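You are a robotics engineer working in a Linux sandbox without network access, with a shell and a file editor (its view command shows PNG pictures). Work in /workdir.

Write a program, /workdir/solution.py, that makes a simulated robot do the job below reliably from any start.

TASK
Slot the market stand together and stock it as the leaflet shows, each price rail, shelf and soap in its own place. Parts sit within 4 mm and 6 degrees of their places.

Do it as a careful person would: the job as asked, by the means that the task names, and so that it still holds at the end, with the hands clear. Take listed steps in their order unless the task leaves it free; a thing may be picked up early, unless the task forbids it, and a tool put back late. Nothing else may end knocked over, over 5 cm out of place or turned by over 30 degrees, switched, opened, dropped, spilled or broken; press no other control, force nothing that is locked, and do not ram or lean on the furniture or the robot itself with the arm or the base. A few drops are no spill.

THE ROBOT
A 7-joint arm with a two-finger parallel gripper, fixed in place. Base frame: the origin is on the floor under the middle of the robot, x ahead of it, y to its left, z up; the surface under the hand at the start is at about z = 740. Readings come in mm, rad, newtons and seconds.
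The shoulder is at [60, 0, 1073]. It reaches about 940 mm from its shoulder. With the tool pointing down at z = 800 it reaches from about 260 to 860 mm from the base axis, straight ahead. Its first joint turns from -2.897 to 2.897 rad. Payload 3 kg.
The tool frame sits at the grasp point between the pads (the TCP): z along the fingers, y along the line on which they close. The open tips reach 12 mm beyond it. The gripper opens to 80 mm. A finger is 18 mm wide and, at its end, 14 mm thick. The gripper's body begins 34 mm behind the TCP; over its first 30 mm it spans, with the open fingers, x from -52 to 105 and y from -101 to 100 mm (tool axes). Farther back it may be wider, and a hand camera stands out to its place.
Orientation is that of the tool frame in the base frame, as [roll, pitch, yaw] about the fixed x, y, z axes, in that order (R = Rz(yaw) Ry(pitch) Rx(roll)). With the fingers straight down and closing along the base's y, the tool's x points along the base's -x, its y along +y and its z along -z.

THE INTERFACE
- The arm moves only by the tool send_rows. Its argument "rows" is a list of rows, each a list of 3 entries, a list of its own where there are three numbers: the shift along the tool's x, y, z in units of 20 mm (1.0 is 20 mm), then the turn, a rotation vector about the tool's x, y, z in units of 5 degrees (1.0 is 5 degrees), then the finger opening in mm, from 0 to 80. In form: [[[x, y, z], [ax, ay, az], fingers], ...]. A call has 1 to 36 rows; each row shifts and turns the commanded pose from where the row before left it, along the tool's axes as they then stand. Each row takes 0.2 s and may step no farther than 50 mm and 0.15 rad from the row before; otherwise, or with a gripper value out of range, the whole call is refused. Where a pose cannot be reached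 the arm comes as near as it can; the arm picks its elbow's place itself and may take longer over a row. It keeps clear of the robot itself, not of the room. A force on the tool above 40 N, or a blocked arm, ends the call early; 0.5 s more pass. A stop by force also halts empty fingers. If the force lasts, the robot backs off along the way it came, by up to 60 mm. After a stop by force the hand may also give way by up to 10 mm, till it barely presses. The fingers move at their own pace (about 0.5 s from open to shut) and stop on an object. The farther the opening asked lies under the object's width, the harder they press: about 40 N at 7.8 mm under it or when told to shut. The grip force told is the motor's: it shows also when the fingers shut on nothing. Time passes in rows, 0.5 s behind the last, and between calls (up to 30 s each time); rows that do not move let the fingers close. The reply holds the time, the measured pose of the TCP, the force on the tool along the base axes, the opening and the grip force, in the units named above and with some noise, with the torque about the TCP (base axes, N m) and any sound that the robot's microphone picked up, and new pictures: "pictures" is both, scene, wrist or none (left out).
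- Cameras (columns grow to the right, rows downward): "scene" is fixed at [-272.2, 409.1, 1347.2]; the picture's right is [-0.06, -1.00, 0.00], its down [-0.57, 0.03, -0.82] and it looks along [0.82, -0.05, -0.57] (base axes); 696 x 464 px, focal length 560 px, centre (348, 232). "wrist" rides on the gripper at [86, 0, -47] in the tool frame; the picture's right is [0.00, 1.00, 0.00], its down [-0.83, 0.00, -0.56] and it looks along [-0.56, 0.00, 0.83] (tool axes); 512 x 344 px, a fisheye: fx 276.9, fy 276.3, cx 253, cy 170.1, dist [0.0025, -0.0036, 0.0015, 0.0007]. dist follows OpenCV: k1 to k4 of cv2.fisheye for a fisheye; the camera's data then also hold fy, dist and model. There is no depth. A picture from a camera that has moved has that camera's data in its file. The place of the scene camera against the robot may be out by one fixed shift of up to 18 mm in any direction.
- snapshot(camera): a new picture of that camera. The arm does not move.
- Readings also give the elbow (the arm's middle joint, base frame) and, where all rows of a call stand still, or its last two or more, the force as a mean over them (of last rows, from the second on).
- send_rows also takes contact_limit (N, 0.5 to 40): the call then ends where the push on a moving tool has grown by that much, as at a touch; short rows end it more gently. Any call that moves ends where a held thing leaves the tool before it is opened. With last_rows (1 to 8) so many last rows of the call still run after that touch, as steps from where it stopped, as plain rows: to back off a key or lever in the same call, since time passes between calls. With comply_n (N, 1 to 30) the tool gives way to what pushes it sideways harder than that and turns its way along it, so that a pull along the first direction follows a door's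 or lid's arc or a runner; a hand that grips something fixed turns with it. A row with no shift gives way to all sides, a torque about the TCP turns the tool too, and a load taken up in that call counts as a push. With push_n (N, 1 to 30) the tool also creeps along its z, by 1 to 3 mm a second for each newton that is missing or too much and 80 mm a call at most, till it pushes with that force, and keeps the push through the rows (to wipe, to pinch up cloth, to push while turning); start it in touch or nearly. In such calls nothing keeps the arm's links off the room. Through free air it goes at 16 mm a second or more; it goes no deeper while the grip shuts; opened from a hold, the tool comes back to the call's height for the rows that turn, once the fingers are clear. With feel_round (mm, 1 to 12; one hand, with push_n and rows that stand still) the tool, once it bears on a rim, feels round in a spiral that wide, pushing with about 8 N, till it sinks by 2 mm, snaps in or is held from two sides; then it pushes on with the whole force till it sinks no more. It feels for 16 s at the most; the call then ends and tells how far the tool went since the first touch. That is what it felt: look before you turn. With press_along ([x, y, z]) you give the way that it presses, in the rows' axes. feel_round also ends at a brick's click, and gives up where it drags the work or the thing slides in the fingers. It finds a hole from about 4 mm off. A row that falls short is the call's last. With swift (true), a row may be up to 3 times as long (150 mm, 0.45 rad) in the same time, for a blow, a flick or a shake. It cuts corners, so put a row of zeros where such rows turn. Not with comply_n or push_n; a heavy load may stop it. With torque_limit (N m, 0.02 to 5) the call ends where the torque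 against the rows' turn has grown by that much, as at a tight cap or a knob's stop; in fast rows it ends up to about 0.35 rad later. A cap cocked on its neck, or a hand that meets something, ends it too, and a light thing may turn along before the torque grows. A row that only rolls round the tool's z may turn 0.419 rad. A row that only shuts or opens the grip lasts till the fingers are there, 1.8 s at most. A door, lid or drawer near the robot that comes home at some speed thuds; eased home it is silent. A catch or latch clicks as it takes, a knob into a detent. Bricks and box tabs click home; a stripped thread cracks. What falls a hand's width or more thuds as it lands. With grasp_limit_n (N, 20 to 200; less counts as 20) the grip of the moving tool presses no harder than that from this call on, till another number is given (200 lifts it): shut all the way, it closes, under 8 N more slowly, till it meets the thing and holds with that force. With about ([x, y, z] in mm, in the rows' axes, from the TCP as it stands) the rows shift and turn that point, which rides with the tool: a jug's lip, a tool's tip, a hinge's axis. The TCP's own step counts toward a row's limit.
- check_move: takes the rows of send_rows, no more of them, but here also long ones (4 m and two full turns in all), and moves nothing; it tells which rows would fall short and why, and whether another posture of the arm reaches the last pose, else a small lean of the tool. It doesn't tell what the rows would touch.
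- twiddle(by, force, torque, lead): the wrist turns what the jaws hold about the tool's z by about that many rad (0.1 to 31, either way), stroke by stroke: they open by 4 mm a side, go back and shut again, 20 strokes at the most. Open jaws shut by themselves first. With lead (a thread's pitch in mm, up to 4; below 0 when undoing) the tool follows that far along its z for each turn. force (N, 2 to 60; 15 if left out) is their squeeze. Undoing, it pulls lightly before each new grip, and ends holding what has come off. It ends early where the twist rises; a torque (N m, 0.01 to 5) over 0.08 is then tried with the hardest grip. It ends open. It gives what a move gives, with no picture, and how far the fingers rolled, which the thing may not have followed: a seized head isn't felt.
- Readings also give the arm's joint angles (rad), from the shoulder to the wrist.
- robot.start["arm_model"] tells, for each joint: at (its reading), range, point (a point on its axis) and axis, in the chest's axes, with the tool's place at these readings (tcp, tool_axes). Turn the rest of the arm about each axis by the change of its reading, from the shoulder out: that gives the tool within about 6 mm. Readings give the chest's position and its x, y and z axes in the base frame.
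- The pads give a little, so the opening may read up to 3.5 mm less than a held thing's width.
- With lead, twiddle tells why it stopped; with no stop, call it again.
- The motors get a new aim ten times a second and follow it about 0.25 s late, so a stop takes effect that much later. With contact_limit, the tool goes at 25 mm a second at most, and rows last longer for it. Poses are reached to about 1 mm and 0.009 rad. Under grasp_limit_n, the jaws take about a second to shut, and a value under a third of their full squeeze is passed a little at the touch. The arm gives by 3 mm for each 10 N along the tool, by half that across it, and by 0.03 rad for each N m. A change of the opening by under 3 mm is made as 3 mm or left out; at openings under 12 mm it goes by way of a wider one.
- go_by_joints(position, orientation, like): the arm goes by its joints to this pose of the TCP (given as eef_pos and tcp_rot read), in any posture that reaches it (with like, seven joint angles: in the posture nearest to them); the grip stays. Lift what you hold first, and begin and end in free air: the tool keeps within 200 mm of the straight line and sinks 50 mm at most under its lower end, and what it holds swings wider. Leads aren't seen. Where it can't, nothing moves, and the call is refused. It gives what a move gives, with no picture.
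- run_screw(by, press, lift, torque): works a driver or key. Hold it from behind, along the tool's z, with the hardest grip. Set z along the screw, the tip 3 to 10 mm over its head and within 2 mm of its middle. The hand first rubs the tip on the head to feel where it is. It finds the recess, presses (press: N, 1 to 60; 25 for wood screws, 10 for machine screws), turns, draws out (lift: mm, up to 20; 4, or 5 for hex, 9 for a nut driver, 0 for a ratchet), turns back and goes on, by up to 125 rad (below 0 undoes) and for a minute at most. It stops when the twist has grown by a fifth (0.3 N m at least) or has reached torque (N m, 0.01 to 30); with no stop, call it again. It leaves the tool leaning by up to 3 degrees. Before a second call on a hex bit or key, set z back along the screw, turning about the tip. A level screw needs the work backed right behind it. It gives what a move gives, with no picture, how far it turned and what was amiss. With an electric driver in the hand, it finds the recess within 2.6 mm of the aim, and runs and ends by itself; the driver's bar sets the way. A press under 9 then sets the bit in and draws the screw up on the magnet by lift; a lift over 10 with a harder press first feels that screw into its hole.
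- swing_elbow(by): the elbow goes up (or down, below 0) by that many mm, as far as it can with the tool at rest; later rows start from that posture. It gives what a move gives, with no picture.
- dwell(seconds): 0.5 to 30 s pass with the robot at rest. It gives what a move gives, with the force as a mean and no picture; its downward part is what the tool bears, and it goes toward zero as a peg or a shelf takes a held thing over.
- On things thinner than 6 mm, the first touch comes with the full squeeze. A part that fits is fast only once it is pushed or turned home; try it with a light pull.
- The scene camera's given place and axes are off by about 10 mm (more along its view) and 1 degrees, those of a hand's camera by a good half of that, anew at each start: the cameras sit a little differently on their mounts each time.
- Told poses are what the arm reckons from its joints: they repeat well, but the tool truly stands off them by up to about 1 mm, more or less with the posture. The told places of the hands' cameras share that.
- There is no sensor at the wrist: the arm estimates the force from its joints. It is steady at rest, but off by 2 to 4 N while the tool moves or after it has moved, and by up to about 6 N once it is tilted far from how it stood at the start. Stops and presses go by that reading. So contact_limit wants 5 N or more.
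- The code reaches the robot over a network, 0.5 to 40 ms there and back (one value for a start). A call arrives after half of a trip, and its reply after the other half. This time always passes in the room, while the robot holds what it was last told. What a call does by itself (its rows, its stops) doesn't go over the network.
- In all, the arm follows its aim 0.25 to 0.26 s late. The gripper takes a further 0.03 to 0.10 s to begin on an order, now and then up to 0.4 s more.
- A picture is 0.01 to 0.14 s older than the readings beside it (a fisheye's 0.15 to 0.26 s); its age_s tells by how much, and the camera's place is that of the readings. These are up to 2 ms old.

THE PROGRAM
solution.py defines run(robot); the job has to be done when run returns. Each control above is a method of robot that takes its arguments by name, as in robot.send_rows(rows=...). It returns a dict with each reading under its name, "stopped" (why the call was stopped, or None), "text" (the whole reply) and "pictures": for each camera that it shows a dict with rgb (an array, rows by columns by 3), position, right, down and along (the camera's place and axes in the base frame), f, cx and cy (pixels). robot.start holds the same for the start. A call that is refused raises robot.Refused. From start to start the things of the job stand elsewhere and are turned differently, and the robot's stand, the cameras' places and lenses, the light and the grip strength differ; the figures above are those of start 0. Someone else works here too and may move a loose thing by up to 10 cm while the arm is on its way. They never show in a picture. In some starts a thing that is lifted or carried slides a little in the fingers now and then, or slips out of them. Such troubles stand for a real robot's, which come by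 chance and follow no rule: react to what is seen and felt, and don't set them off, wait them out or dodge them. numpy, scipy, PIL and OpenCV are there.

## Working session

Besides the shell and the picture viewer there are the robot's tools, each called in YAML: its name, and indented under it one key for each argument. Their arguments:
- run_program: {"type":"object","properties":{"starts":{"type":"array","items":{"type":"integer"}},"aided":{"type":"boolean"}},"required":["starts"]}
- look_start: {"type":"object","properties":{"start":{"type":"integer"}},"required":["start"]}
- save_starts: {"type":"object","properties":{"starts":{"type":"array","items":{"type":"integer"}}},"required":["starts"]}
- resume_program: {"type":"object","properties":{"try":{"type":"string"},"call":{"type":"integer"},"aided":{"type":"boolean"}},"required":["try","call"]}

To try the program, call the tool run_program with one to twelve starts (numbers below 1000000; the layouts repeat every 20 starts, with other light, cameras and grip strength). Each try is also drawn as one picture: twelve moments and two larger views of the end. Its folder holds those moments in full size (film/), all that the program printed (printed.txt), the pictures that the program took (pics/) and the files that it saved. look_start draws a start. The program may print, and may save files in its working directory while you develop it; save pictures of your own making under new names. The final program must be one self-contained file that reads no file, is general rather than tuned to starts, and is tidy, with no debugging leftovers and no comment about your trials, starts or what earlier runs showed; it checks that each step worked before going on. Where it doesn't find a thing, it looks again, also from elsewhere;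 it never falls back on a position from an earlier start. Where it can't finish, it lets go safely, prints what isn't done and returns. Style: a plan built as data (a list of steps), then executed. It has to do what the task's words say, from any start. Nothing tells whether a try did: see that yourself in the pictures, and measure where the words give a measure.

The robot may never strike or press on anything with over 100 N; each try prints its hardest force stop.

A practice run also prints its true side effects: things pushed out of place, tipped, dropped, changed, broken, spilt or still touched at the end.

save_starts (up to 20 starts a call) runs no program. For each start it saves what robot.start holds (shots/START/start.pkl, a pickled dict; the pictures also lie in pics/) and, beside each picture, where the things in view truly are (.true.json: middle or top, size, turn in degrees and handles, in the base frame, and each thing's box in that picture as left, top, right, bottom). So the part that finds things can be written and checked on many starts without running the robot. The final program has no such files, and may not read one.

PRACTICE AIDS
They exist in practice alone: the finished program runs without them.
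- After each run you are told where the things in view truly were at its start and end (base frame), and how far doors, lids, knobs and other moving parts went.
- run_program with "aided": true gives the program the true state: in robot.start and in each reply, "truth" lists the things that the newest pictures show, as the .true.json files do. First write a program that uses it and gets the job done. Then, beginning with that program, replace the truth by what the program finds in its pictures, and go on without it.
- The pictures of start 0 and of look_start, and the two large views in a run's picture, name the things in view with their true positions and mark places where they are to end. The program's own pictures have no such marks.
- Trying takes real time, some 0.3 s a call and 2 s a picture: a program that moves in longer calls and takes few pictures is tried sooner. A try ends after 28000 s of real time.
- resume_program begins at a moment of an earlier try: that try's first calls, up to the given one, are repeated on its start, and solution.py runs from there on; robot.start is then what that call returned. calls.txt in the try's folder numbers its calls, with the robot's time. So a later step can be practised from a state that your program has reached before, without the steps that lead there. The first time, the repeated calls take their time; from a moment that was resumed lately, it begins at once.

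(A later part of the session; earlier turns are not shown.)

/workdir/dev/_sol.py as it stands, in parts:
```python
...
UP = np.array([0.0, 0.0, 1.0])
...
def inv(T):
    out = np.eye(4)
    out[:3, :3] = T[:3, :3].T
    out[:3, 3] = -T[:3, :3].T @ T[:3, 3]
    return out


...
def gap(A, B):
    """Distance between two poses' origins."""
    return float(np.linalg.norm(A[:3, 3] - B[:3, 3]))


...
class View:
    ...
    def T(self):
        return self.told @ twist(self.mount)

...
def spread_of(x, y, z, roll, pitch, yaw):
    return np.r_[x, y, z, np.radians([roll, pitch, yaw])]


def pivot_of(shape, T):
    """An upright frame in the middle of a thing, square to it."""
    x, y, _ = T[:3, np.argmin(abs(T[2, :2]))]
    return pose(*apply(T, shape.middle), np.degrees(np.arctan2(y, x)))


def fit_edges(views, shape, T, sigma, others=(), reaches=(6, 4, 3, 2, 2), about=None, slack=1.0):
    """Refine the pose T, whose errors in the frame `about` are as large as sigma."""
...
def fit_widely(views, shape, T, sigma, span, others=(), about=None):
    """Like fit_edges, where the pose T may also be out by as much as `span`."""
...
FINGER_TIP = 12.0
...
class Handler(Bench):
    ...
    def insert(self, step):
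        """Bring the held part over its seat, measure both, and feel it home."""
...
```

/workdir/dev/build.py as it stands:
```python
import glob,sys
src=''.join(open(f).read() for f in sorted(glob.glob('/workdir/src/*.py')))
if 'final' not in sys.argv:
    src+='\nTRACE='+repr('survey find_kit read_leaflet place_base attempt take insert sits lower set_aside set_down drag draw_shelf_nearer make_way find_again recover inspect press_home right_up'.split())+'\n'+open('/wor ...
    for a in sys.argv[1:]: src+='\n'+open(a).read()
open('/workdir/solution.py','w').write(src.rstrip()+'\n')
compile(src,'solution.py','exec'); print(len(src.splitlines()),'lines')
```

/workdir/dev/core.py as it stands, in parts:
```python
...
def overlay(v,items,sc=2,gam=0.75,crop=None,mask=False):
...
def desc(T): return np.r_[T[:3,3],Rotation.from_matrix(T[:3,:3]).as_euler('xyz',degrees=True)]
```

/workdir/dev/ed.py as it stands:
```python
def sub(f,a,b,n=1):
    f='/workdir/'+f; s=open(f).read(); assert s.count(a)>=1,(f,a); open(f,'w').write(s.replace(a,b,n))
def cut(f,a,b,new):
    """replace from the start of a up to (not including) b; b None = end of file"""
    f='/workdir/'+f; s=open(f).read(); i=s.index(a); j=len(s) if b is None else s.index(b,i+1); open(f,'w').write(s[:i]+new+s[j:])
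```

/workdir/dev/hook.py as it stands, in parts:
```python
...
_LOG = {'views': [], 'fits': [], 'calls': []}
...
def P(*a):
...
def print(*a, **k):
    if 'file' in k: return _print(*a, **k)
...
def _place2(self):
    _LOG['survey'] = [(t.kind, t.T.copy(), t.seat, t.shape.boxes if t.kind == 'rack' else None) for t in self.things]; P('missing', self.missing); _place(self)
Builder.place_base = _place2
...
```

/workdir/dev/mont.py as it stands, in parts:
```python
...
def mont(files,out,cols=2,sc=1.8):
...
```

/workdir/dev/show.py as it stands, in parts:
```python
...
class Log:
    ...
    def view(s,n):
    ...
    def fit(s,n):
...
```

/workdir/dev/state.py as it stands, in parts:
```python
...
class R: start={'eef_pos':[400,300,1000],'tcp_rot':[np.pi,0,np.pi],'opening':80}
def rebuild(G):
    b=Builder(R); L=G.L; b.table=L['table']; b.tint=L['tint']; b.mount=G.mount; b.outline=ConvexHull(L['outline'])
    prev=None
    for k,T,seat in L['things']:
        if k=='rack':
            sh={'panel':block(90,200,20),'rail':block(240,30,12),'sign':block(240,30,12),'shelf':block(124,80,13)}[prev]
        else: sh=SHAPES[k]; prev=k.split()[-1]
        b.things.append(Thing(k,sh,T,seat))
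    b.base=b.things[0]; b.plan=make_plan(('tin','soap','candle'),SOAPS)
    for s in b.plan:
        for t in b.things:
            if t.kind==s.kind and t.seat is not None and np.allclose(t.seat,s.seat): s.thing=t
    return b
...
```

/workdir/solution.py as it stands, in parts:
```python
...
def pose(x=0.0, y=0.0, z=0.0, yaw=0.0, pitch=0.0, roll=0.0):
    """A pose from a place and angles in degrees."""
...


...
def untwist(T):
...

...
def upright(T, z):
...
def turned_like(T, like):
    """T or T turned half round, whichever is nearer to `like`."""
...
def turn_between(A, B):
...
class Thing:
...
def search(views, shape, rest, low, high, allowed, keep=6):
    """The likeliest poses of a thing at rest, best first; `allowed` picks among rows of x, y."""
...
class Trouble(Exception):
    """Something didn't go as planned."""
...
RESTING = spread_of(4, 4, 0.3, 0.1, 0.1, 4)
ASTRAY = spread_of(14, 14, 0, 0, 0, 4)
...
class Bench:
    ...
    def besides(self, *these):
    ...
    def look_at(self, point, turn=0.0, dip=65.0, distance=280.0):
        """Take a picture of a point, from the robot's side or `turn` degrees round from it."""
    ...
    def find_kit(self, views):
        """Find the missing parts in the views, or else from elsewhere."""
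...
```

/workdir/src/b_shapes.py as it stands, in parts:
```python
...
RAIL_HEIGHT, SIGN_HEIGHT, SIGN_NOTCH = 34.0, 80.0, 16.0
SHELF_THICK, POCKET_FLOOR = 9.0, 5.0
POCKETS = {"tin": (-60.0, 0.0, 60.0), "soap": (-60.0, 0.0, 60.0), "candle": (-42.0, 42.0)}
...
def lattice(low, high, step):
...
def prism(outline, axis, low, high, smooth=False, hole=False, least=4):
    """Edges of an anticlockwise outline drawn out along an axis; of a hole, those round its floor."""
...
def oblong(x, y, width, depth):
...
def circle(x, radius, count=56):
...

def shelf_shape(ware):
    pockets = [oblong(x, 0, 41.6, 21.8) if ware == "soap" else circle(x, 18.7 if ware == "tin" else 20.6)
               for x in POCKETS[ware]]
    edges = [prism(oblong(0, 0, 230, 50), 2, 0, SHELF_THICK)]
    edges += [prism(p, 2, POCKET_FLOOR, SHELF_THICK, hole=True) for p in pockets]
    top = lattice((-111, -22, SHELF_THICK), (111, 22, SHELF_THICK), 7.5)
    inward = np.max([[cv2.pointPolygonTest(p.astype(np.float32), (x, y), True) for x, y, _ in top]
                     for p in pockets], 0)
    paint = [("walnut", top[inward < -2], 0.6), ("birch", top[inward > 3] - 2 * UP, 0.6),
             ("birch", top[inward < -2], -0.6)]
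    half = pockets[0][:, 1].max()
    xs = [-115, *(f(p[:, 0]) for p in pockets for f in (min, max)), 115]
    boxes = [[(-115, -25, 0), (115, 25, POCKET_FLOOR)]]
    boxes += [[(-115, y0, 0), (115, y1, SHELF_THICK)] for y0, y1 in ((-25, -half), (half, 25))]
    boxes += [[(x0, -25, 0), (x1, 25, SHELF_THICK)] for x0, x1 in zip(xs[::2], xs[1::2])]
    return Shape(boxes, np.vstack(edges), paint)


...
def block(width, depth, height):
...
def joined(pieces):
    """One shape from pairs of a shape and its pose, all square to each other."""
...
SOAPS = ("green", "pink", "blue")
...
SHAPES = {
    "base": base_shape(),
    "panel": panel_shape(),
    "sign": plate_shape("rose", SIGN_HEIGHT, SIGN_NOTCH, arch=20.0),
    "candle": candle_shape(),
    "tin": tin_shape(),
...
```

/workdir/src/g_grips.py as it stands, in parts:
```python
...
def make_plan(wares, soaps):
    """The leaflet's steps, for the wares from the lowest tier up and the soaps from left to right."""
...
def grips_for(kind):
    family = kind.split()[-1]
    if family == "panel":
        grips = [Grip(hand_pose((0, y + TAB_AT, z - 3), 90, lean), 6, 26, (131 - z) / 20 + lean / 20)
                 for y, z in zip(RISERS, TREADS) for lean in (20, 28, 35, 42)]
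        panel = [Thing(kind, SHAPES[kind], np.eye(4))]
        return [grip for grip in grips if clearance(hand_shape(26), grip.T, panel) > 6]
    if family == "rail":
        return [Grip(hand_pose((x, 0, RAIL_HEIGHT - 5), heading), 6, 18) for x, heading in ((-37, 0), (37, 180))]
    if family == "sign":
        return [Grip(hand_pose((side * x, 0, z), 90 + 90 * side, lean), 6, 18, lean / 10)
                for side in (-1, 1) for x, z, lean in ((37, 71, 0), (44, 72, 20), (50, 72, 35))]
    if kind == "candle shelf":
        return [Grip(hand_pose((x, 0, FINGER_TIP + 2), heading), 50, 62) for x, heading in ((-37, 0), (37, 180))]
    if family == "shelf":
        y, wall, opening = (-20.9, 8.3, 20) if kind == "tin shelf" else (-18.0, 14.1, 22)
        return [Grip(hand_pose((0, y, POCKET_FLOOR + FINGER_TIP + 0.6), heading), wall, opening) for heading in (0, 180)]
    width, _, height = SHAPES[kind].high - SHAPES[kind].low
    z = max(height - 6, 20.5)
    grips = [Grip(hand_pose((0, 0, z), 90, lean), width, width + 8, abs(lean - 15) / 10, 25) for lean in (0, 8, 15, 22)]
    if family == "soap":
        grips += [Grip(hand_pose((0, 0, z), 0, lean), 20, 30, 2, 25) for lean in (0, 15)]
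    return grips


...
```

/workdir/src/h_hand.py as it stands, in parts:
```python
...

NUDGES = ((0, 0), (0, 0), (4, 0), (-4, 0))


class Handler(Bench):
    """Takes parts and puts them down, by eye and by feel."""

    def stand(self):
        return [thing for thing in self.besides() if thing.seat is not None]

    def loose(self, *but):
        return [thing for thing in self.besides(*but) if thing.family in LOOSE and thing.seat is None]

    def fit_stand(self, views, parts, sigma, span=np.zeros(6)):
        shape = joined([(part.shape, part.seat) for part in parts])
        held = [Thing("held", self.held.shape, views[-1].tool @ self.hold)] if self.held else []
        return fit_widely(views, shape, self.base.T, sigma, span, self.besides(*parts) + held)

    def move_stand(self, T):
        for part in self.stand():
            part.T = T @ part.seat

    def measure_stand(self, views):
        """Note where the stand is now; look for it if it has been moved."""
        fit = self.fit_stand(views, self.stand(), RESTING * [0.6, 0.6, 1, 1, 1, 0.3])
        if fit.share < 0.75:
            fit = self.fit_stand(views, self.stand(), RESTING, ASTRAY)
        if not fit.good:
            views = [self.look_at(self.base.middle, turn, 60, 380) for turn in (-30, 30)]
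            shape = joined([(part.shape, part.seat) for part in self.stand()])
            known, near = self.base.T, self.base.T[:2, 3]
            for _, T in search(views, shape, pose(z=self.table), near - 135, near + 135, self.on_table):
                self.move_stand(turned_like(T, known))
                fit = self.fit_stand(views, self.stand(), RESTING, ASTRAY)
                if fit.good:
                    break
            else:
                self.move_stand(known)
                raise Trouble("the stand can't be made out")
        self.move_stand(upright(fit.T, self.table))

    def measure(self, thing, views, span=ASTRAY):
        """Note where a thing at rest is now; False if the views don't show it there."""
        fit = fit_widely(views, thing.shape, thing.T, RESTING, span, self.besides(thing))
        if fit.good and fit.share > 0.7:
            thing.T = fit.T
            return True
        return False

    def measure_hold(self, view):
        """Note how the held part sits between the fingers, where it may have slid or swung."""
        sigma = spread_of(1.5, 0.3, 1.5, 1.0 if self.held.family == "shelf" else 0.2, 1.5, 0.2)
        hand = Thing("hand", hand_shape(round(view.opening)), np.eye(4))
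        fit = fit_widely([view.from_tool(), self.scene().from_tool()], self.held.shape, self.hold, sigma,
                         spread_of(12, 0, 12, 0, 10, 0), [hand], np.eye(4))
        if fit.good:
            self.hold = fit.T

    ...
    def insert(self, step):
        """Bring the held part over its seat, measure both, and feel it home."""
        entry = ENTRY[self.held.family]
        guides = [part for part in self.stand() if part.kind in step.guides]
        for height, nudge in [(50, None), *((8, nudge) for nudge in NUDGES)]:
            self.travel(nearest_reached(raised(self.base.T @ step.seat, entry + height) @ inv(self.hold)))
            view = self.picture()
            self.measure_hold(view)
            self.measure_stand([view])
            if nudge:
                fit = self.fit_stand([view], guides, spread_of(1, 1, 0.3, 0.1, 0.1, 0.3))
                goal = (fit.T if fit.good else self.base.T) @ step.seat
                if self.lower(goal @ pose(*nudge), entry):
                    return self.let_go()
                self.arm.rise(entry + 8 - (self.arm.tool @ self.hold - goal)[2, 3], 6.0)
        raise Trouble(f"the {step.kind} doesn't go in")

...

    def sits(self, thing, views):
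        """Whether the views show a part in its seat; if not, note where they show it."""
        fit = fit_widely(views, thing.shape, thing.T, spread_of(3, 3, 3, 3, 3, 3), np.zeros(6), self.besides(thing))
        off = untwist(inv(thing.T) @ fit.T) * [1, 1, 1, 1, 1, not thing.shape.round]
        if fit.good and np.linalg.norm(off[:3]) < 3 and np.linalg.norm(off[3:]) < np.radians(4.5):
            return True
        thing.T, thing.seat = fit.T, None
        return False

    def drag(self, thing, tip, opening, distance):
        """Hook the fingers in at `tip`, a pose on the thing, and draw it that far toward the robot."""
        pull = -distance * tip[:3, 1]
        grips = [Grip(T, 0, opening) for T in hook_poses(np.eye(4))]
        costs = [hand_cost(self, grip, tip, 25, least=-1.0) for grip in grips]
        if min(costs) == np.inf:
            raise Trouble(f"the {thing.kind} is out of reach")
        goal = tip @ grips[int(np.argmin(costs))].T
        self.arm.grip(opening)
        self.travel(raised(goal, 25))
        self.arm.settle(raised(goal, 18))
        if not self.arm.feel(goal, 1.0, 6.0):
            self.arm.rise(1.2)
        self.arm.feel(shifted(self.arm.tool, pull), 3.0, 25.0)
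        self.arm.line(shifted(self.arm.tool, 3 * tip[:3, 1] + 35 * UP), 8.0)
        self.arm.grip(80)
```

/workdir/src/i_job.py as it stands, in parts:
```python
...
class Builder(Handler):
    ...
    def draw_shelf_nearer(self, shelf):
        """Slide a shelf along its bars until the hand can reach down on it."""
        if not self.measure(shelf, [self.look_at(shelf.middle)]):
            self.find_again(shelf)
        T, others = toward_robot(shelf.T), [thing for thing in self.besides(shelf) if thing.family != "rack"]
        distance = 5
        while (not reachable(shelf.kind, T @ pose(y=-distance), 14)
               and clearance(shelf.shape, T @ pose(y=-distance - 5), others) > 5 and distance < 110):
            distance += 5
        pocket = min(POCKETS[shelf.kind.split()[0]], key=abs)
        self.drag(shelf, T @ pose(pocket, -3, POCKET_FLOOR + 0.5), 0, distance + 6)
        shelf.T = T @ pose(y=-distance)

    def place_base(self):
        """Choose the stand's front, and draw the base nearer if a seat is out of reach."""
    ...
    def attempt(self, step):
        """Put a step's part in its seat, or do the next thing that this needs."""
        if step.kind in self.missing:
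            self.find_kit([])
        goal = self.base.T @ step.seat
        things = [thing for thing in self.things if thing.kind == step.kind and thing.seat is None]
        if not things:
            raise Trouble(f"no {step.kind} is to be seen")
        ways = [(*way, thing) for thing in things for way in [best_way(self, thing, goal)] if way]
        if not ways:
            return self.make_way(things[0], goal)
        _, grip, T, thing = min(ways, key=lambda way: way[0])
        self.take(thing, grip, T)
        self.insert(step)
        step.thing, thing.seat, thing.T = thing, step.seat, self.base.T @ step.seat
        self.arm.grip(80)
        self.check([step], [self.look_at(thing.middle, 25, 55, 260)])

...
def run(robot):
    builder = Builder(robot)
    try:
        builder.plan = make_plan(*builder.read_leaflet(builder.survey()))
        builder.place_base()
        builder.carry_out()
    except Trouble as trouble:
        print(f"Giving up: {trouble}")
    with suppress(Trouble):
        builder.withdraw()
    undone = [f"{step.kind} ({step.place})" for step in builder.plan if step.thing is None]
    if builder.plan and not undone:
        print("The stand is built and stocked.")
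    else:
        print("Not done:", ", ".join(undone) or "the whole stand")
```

```bash
cd /workdir/dev; cat > e1.py <<'EOF'
from ed import *
cut('src/b_shapes.py','def shelf_shape(ware):','    top = lattice((-111, -22','''def shelf_shape(ware):
    """Its walnut top shows no edge against its own walnut sides, but they do against the birch below."""
    pockets = [oblong(x, 0, 41.7, 21.6) if ware == "soap" else circle(x, 18.6 if ware == "tin" else 20.5)
               for x in POCKETS[ware]]
    outer = prism(oblong(0, 0, 230, 50), 2, 0, SHELF_THICK)
    upper, lower = outer[:, 2, 2] > 0.5, outer[:, 2, 2] < -0.5
    seam = outer[upper].copy()
    seam[:, 0, 2], seam[:, 2], seam[:, 4], seam[:, 5] = 4.4, seam[:, 3], 4 * UP, -5 * UP
    outer[upper, 4:], outer[lower, 5] = 0, 5 * UP
    edges = [outer, seam, *(prism(p, 2, 4.4, 8.2, hole=True) for p in pockets)]
''')
EOF
python e1.py; cat core.py | head -40; sed -i 's/for k,T,seat in L\[.things.\]:/for k,T,seat,bx in L["things"]:/' state.py; python - <<'EOF'
import re
s=open('/workdir/dev/state.py').read()
a=s.index("        if k=='rack':"); b=s.index("        b.things.append")
s=s[:a]+"        sh=SHAPES[k] if k!='rack' else block(*(bx[0,1]-bx[0,0]))\n"+s[b:]
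s=s.replace("    b.base=b.things[0];","    b.panel_rack=next((t for t in b.things if t.kind=='rack' and t.shape.high[2]==20),None); b.base=b.things[0];")
s=s.replace("def rebuild(G):","def rebuild(G,key='things'):").replace('L["things"]','L[key]')
open('/workdir/dev/state.py','w').write(s)
EOF
ls /workdir/runs; nproc; free -g
```

```text
import glob,sys,pickle,os
src=''.join(open(f).read() for f in sorted(glob.glob('/workdir/src/*.py')))
open('/workdir/dev/_sol.py','w').write(src)
sys.path.insert(0,'/workdir/dev')
from _sol import *
import _sol
from mont import mont
np.set_printoptions(precision=2,suppress=True,linewidth=170)
def toolpose(r):
    T=np.eye(4); T[:3,:3]=Rotation.from_euler('xyz',r['tcp_rot']).as_matrix(); T[:3,3]=r['eef_pos']; return T
def load(run,mount=None):
    L=pickle.load(open(f'/workdir/runs/{run}/log.pkl','rb')); mount=np.zeros(6) if mount is None else mount
    out={}
    for t,r in L:
        if 'wrist' in r['pictures']:
            q=r.get('last',r); out[t]=View(r['pictures']['wrist'],mount,toolpose(q),q['opening'])
    return out,L,mount
def overlay(v,items,sc=2,gam=0.75,crop=None,mask=False):
    im=(255*(v.rgb/255.)**gam).astype(np.uint8)[...,::-1].copy()
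    if mask: im[v.hand_mask(0.0)]//=2
    im=cv2.resize(im,None,fx=sc,fy=sc,interpolation=cv2.INTER_CUBIC)
    for shape,T,others in items:
        e,room=visible_edges(v,shape,T,others)
        if not len(e): continue
        uv=v.project(apply(T,e[:,0])); q,n,w=match_edges(v,e,room,T,2)
        for u,qq,ww in zip(uv,q,w):
            ok=ww>0 and np.linalg.norm(u-qq)<1
            cv2.circle(im,(int((u[0]+.5)*sc),int((u[1]+.5)*sc)),1,(0,255,0) if ok else (0,0,255),-1)
    if crop: im=im[crop[1]*sc:crop[3]*sc,crop[0]*sc:crop[2]*sc]
    return im
def desc(T): return np.r_[T[:3,3],Rotation.from_matrix(T[:3,:3]).as_euler('xyz',degrees=True)]
002_start11
003_start0
004_start0
005_start0
006_start1
006_start10
006_start11
006_start13
006_start16
006_start17
006_start18
006_start3
006_start4
006_start9
007_start5
008_start5
009_start5
010_start0
010_start12
010_start5
011_start20
011_start21
011_start22
011_start23
011_start24
011_start26
011_start27
011_start28
011_start29
011_start30
011_start31
011_start32
2
               total        used        free      shared  buff/cache   available
Mem:               3           0           3           0           0           3
Swap:              0           0           0
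```

```bash
cd /workdir/dev; cat > t29.py <<'EOF'
from state import *
import collections
R=collections.defaultdict(list)
for run in ['011_start%d'%s for s in (20,21,22,24,26,27,30,31,32)]:
    G=Log(run)
    for n,f in enumerate(G.L['fits']):
        if f['name']!='stand' and not f['hand'] and np.allclose(f['sigma'],spread_of(3,3,3,3,3,3)):
            f,shape,views,others=G.fit(n); T=f['T0']
            a=fit_edges(views,shape,T,spread_of(1,1,1,.7,.7,.7),others,(3,2,2,2))
            b=fit_widely(views,shape,T,spread_of(3,3,3,3,3,3),np.zeros(6),others)
            piv=pivot_of(shape,T)
            da=desc(inv(piv)@a.T@inv(T)@piv); db=desc(inv(piv)@b.T@inv(T)@piv)
            R[f['name'].split()[-1]].append((run[-2:],n,f['name'],a.share,a.count,a.merit,da,b.share,b.merit,db))
for k,v in R.items():
    print(k,len(v),'tight share min/med',np.min([x[3] for x in v]).round(2),np.median([x[3] for x in v]).round(2),'count min',min(x[4] for x in v),'max|d|',np.max([abs(x[6]) for x in v],0).round(1),'merit gain max',max(x[8]-x[5] for x in v).round(1))
    for x in sorted(v,key=lambda x:x[3])[:3]: print('    ',x[0],x[1],x[2],round(x[3],2),x[4],round(x[5]),x[6].round(1),'|',round(x[7],2),round(x[8]),x[9].round(1))
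EOF
time python t29.py
```

```text
panel 18 tight share min/med 0.81 0.9 count min 263 max|d| [0.4 0.7 1.  0.3 0.3 0.2] merit gain max 5.2
     20 9 panel 0.81 290 193 [ 0.2 -0.7  0.5  0.1 -0.   0. ] | 0.82 196 [ 0.3 -0.8  0.7  0.2  0.   0. ]
     27 20 panel 0.82 279 174 [-0.2  0.1  1.   0.3  0.1 -0. ] | 0.81 172 [-0.2  0.   1.1  0.3  0.1 -0. ]
     22 18 panel 0.84 275 188 [ 0.1 -0.   0.7  0.   0.2  0.1] | 0.83 187 [ 0.1 -0.2  0.9  0.1  0.2  0.1]
rail 27 tight share min/med 0.8 0.99 count min 136 max|d| [0.6 0.6 1.1 0.9 0.3 0.3] merit gain max 55.4
     21 48 candle rail 0.8 136 66 [-0.6 -0.2 -0.3 -0.3 -0.1  0.1] | 0.87 121 [-1.7 -2.7 -0.1 -8.9 -0.7  0.3]
     21 39 soap rail 0.91 169 109 [ 0.4 -0.1 -0.  -0.   0.1 -0. ] | 0.87 114 [  1.5  -3.6   0.1 -12.1   0.8  -0.1]
     21 30 tin rail 0.94 179 124 [ 0.3 -0.3  0.2  0.   0.   0.1] | 0.93 122 [ 0.4 -0.2  0.5 -0.  -0.   0.2]
shelf 24 tight share min/med 0.7 0.82 count min 135 max|d| [0.6 0.9 1.1 0.6 0.6 0.3] merit gain max 18.8
     27 69 soap shelf 0.7 135 57 [-0.2 -0.4  0.3  0.5 -0.1  0. ] | 0.69 59 [-0.3 -0.4  0.4  1.4 -0.2  0. ]
     22 66 soap shelf 0.72 140 63 [ 0.3 -0.   0.8  0.6 -0.1 -0.1] | 0.73 68 [ 0.3 -0.   0.8  1.4 -0.2 -0.1]
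     22 57 tin shelf 0.74 194 94 [-0.2  0.3  0.5  0.5  0.1  0.1] | 0.78 113 [-0.2  0.8  0.5  0.4  0.2  0.6]
sign 8 tight share min/med 0.92 0.98 count min 264 max|d| [0.3 0.5 2.  0.3 0.4 0.1] merit gain max 5.3
     31 85 sign 0.92 264 220 [ 0.2  0.5  0.2  0.1 -0.4 -0. ] | 0.92 219 [ 0.1  0.7 -0.   0.  -0.6 -0.1]
     22 84 sign 0.93 266 233 [0.3 0.3 1.2 0.  0.3 0. ] | 0.94 235 [ 0.2  0.   1.7  0.1  0.2 -0. ]
     32 84 sign 0.97 268 250 [-0.1  0.1  1.7  0.3 -0.1 -0.1] | 0.98 256 [-0.6 -0.2  2.1  0.4 -0.5 -0.3]
candle 17 tight share min/med 0.76 0.83 count min 71 max|d| [1.4 1.  0.8 0.6 0.4 0. ] merit gain max 21.4
     30 105 candle 0.76 71 44 [-0.1 -0.4 -0.6  0.2  0.  -0. ] | 0.85 56 [-0.7  1.1 -2.3  1.3  0.3  0.1]
     30 96 candle 0.77 73 43 [-0.6 -0.8 -0.4  0.6 -0.1 -0. ] | 0.89 62 [-1.8  0.9 -2.3  2.3  1.  -0. ]
     22 114 candle 0.78 75 47 [ 0.   0.3  0.1  0.4  0.  -0. ] | 0.84 58 [-0.6  1.4 -0.9  1.4  0.5 -0.1]
soap 22 tight share min/med 0.84 0.92 count min 65 max|d| [1.2 1.6 1.3 0.3 0.4 0.3] merit gain max 5.2
     31 129 green soap 0.84 65 45 [-1.1 -1.3 -1.3  0.1 -0.4  0.3] | 0.87 49 [-1.2 -1.5 -1.2 -0.  -0.7  0.8]
     26 113 green soap 0.87 67 52 [ 0.2 -1.1 -0.9  0.2 -0.  -0.1] | 0.87 54 [ 0.2 -1.2 -1.  -0.1 -0.3 -0.5]
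     26 122 green soap 0.87 74 55 [-0.7  0.2  0.1 -0.2 -0.   0.2] | 0.87 55 [-0.9  0.5 -0.4 -0.4  0.1  0.7]
real	0m16.997s
user	0m15.802s
sys	0m1.135s
```

```bash
cd /workdir; python - <<'EOF'
import sys; sys.path.insert(0,'dev')
from state import *
ims=[]
for run,n,crop in (('011_start27',69,(100,90,420,260)),('011_start22',57,(100,90,420,260)),('011_start30',105,(176,110,336,230)),('011_start31',129,(176,110,336,230))):
    G=Log(run); f,shape,views,others=G.fit(n); a=fit_edges(views,shape,f['T0'],spread_of(1,1,1,.7,.7,.7),others,(3,2,2,2))
    sc=3 if crop[2]-crop[0]>200 else 4
    ims.append(overlay(views[0],[(shape,a.T,others)],sc=sc,crop=crop))
mont(ims,'v/show.png',2,1)
EOF
```

```text
(no output)
```

View /workdir/v/show.png

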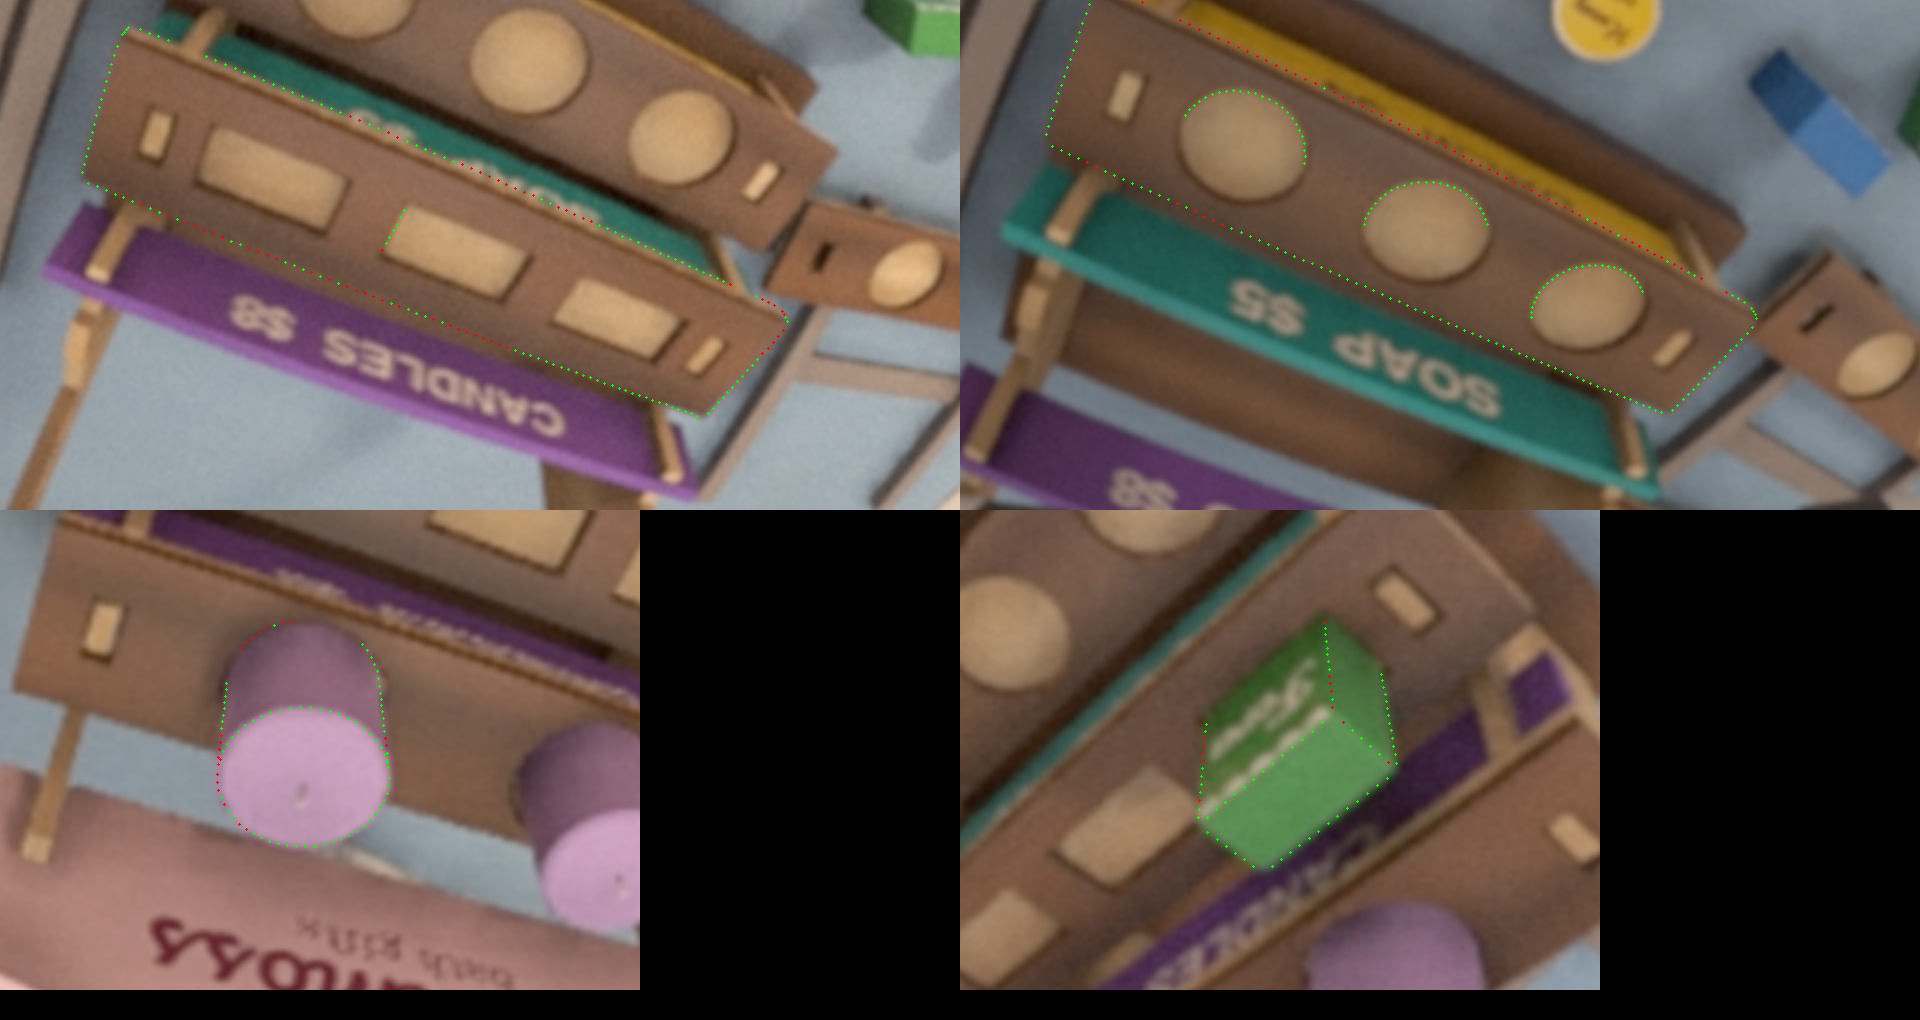

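```bash
cd /workdir/dev; cat > e2.py <<'EOF'
from ed import *
sub('src/b_shapes.py','SHELF_THICK, POCKET_FLOOR = 9.0, 5.0','SHELF_THICK, POCKET_RIM, POCKET_FLOOR = 9.0, 8.2, 4.4')
sub('src/b_shapes.py','= 4.4, seam[:, 3]','= POCKET_FLOOR, seam[:, 3]')
sub('src/b_shapes.py','prism(p, 2, 4.4, 8.2, hole=True)','prism(p, 2, POCKET_FLOOR, POCKET_RIM, hole=True)')
sub('src/b_shapes.py','(115, y1, SHELF_THICK)]','(115, y1, POCKET_RIM)]')
sub('src/b_shapes.py','(x1, 25, SHELF_THICK)]','(x1, 25, POCKET_RIM)]')
sub('src/g_grips.py','POCKET_FLOOR + FINGER_TIP + 0.6','POCKET_FLOOR + FINGER_TIP + 1.2')
sub('src/i_job.py','POCKET_FLOOR + 0.5','POCKET_FLOOR + 1.1')
EOF
python e2.py; python t29.py | grep -A3 shelf; cat > t30.py <<'EOF'
from state import *
# re-fit the stand with today's shapes: tight share by stage
import collections
R=collections.defaultdict(list)
plan=make_plan(('tin','soap','candle'),SOAPS)
for run in ['011_start%d'%s for s in (20,21,22,24,26,27,30,31,32,28,29)]:
    G=Log(run)
    for n,f in enumerate(G.L['fits']):
        if f['name']=='stand' and abs(f['sigma'][0]-2.4)<.01:
            nb=len(f['shape'][0]); k=0; tot=1; parts=[(SHAPES['base'],np.eye(4))]
            while tot<nb: parts.append((SHAPES[plan[k].kind],plan[k].seat)); tot+=len(parts[-1][0].boxes); k+=1
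            if tot!=nb: continue
            f,_,views,others=G.fit(n); sh=joined(parts)
            a=fit_widely(views,sh,f['T0'],f['sigma'],np.zeros(6),others)
            R[k].append((a.share,a.count,run[-2:],n,round(gap(a.T,f['T0']),1)))
for k in sorted(R): v=sorted(R[k]); print(k,len(v),'median',round(v[len(v)//2][0],2),[(round(x[0],2),*x[1:]) for x in v[:5]])
EOF
time python t30.py
```

```text
shelf 24 tight share min/med 0.8 0.86 count min 245 max|d| [0.6 0.7 0.9 0.6 0.5 0.3] merit gain max 4.2
     27 69 soap shelf 0.8 245 158 [-0.2 -0.2  0.5  0.4 -0.1  0. ] | 0.8 162 [-0.2 -0.2  0.5  0.7 -0.1  0. ]
     22 66 soap shelf 0.81 250 161 [ 0.4  0.3  0.9  0.4 -0.1 -0.1] | 0.81 159 [ 0.4  0.2  1.   0.7 -0.2 -0.2]
     22 57 tin shelf 0.82 292 195 [-0.3 -0.   0.5  0.2  0.2 -0.1] | 0.82 194 [-0.3 -0.   0.5  0.2  0.2 -0.1]
sign 8 tight share min/med 0.92 0.98 count min 264 max|d| [0.3 0.5 2.  0.3 0.4 0.1] merit gain max 5.3
     31 85 sign 0.92 264 220 [ 0.2  0.5  0.2  0.1 -0.4 -0. ] | 0.92 219 [ 0.1  0.7 -0.   0.  -0.6 -0.1]
     22 84 sign 0.93 266 233 [0.3 0.3 1.2 0.  0.3 0. ] | 0.94 235 [ 0.2  0.   1.7  0.1  0.2 -0. ]
0 31 median 1.0 [(0.02, 2, '29', 4, 0.8), (0.05, 6, '28', 4, 0.0), (0.52, 56, '28', 19, 0.3), (0.56, 61, '28', 7, 0.4), (0.59, 67, '28', 16, 1.1)]
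1 33 median 0.97 [(0.47, 292, '29', 9, 2.6), (0.59, 363, '29', 51, 1.9), (0.72, 455, '28', 10, 1.7), (0.89, 547, '20', 8, 0.3), (0.89, 708, '31', 8, 0.9)]
2 30 median 0.92 [(0.82, 165, '31', 27, 0.8), (0.85, 256, '21', 27, 0.2), (0.86, 264, '32', 25, 0.9), (0.88, 258, '22', 25, 0.9), (0.89, 360, '27', 27, 1.3)]
3 30 median 0.93 [(0.82, 588, '30', 38, 1.2), (0.89, 625, '27', 36, 0.2), (0.89, 660, '24', 34, 0.2), (0.89, 670, '27', 38, 0.2), (0.89, 439, '31', 34, 0.3)]
4 30 median 0.93 [(0.88, 906, '27', 47, 0.2), (0.89, 765, '22', 45, 0.2), (0.91, 890, '24', 45, 0.2), (0.91, 931, '27', 45, 0.1), (0.92, 1162, '21', 38, 0.4)]
5 28 median 0.94 [(0.79, 80, '31', 54, 1.3), (0.85, 156, '22', 52, 1.1), (0.88, 239, '28', 75, 0.9), (0.88, 115, '24', 54, 0.2), (0.89, 1182, '21', 47, 0.5)]
6 25 median 0.95 [(0.89, 1418, '22', 56, 0.9), (0.9, 1446, '27', 58, 1.7), (0.92, 1462, '30', 58, 0.9), (0.92, 1588, '31', 56, 0.9), (0.92, 250, '27', 64, 1.1)]
7 24 median 0.91 [(0.81, 325, '27', 75, 0.8), (0.85, 220, '22', 72, 0.8), (0.85, 358, '24', 72, 0.4), (0.86, 333, '27', 73, 0.5), (0.87, 1417, '27', 68, 0.8)]
8 24 median 0.92 [(0.88, 1340, '30', 77, 0.6), (0.88, 1327, '27', 77, 1.0), (0.89, 1351, '24', 74, 1.0), (0.9, 1295, '22', 74, 0.9), (0.9, 685, '32', 81, 0.3)]
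9 28 median 0.86 [(0.76, 502, '22', 99, 1.0), (0.79, 707, '22', 96, 1.1), (0.82, 787, '27', 91, 0.9), (0.83, 724, '32', 88, 0.6), (0.83, 737, '31', 89, 0.3)]
10 24 median 0.89 [(0.79, 608, '22', 107, 1.3), (0.82, 673, '27', 109, 1.4), (0.84, 630, '31', 98, 0.5), (0.85, 463, '22', 110, 0.9), (0.85, 689, '24', 97, 0.8)]
11 51 median 0.91 [(0.84, 966, '31', 124, 0.1), (0.86, 1327, '24', 101, 1.0), (0.86, 738, '24', 135, 0.6), (0.86, 736, '24', 180, 0.5), (0.86, 1151, '31', 103, 1.1)]
12 22 median 0.84 [(0.78, 1181, '22', 122, 4.7), (0.82, 1332, '24', 128, 1.9), (0.82, 1312, '27', 124, 1.1), (0.83, 1333, '30', 113, 1.7), (0.83, 1269, '31', 128, 0.5)]
real	1m23.850s
user	1m21.358s
sys	0m2.095s
```

```bash
cd /workdir/dev; cat > e3.py <<'EOF'
from ed import *
cut('src/h_hand.py','    def measure_stand(self, views):','    def measure_hold(self, view):','''    def measure_stand(self, views):
        """Note where the stand is now; False if it has been moved."""
        known = self.base.T
        fit = self.fit_stand(views, self.stand(), RESTING * [0.6, 0.6, 1, 1, 1, 0.3])
        if fit.share < 0.75 or not fit.good:
            fit = self.find_stand()
        self.move_stand(upright(fit.T, self.table))
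        return gap(known, fit.T) < 8 and turn_between(known, fit.T) < 3

    def find_stand(self):
        """Look for the stand from farther off."""
        shape = joined([(part.shape, part.seat) for part in self.stand()])
        known, near, views = self.base.T, self.base.T[:2, 3], []
        for turns in ((-30, 30), (0, 70)):
            views += [self.look_at(self.base.middle, turn, 65, 400) for turn in turns]
            found = search(views, shape, pose(z=self.table), near - 135, near + 135, self.on_table, 3)
            fits = [self.fit_stand(views, self.stand(), RESTING, ASTRAY, turned_like(T, known))
                    for T in (known, *(T for _, T in found))]
            best = max(fits, key=lambda fit: fit.merit)
            if best.good and best.share > 0.68:
                return best
        raise Trouble("the stand can't be made out")

    def measure(self, thing, views, span=ASTRAY):
        """Note where a thing at rest is now; False if the views don't show it there."""
        fit = fit_widely(views, thing.shape, thing.T, RESTING, span, self.besides(thing))
        if fit.good and fit.share > 0.63:
            thing.T = fit.T
            return True
        return False

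''')
cut('src/h_hand.py','    def fit_stand(self','    def move_stand(','''    def fit_stand(self, views, parts, sigma, span=np.zeros(6), T=None):
        shape = joined([(part.shape, part.seat) for part in parts])
        T = self.base.T if T is None else T
        others = [Thing(t.kind, t.shape, t.T if t.seat is None else T @ t.seat) for t in self.besides(*parts)]
        if self.held:
            others += [Thing("held", self.held.shape, view.tool @ self.hold) for view in views]
        return fit_widely(views, shape, T, sigma, span, others)

''')
sub('src/h_hand.py','''            self.measure_stand([view])
            if nudge:''','''            if not self.measure_stand([view]):
                raise Trouble("the stand has been moved")
            if nudge:''')
cut('src/h_hand.py','    def sits(self','    def drag(','''    def sits(self, thing, views):
        """Whether a part shows in its seat, in these views or further ones; if not, note where it shows."""
        for turn in (None, -45, 50):
            if turn is not None:
                views = [*views[-2:], self.look_at(thing.middle, turn, 50, 230)]
            fit = fit_edges(views, thing.shape, thing.T, SEATED, self.besides(thing), (3, 2, 2, 2))
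            if fit.good and fit.share > 0.7 and in_place(thing, fit.T):
                return True
        fit = fit_widely(views, thing.shape, thing.T, 4 * SEATED, 8 * SEATED, self.besides(thing))
        if fit.good and in_place(thing, fit.T):
            return True
        thing.T, thing.seat = fit.T, None
        return False

''')
sub('src/h_hand.py','''(-4, 0))

''','''(-4, 0))
SEATED = spread_of(1, 1, 1, 0.7, 0.7, 0.7)


def in_place(thing, T):
    """Whether the pose T is, with some margin, as good as the thing's own."""
    off = untwist(inv(thing.T) @ T) * [1, 1, 1, 1, 1, not thing.shape.round]
    return np.linalg.norm(off[:3]) < 3.2 and np.linalg.norm(off[3:]) < np.radians(4.5)

''')
sub('src/i_job.py','''        if step.kind in self.missing:
            self.find_kit([])
''','''        if step.kind in self.missing:
            self.find_kit([])
        if len(self.stand()) == 1:
            self.place_base()
''')
sub('src/i_job.py','''        builder.place_base()
''','')
sub('dev/hook.py','''    _LOG['survey'] = [(t.kind, t.T.copy(), t.seat, t.shape.boxes if t.kind == 'rack' else None) for t in self.things]; P(''','''    _LOG.setdefault('survey', [(t.kind, t.T.copy(), t.seat, t.shape.boxes if t.kind == 'rack' else None) for t in self.things]); P(''')
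sub('dev/build.py','make_way find_again','make_way find_stand find_again')
EOF
python e3.py; cd ..; python dev/build.py; python -m pyflakes solution.py 2>/dev/null | head
```

```text
1784 lines
```

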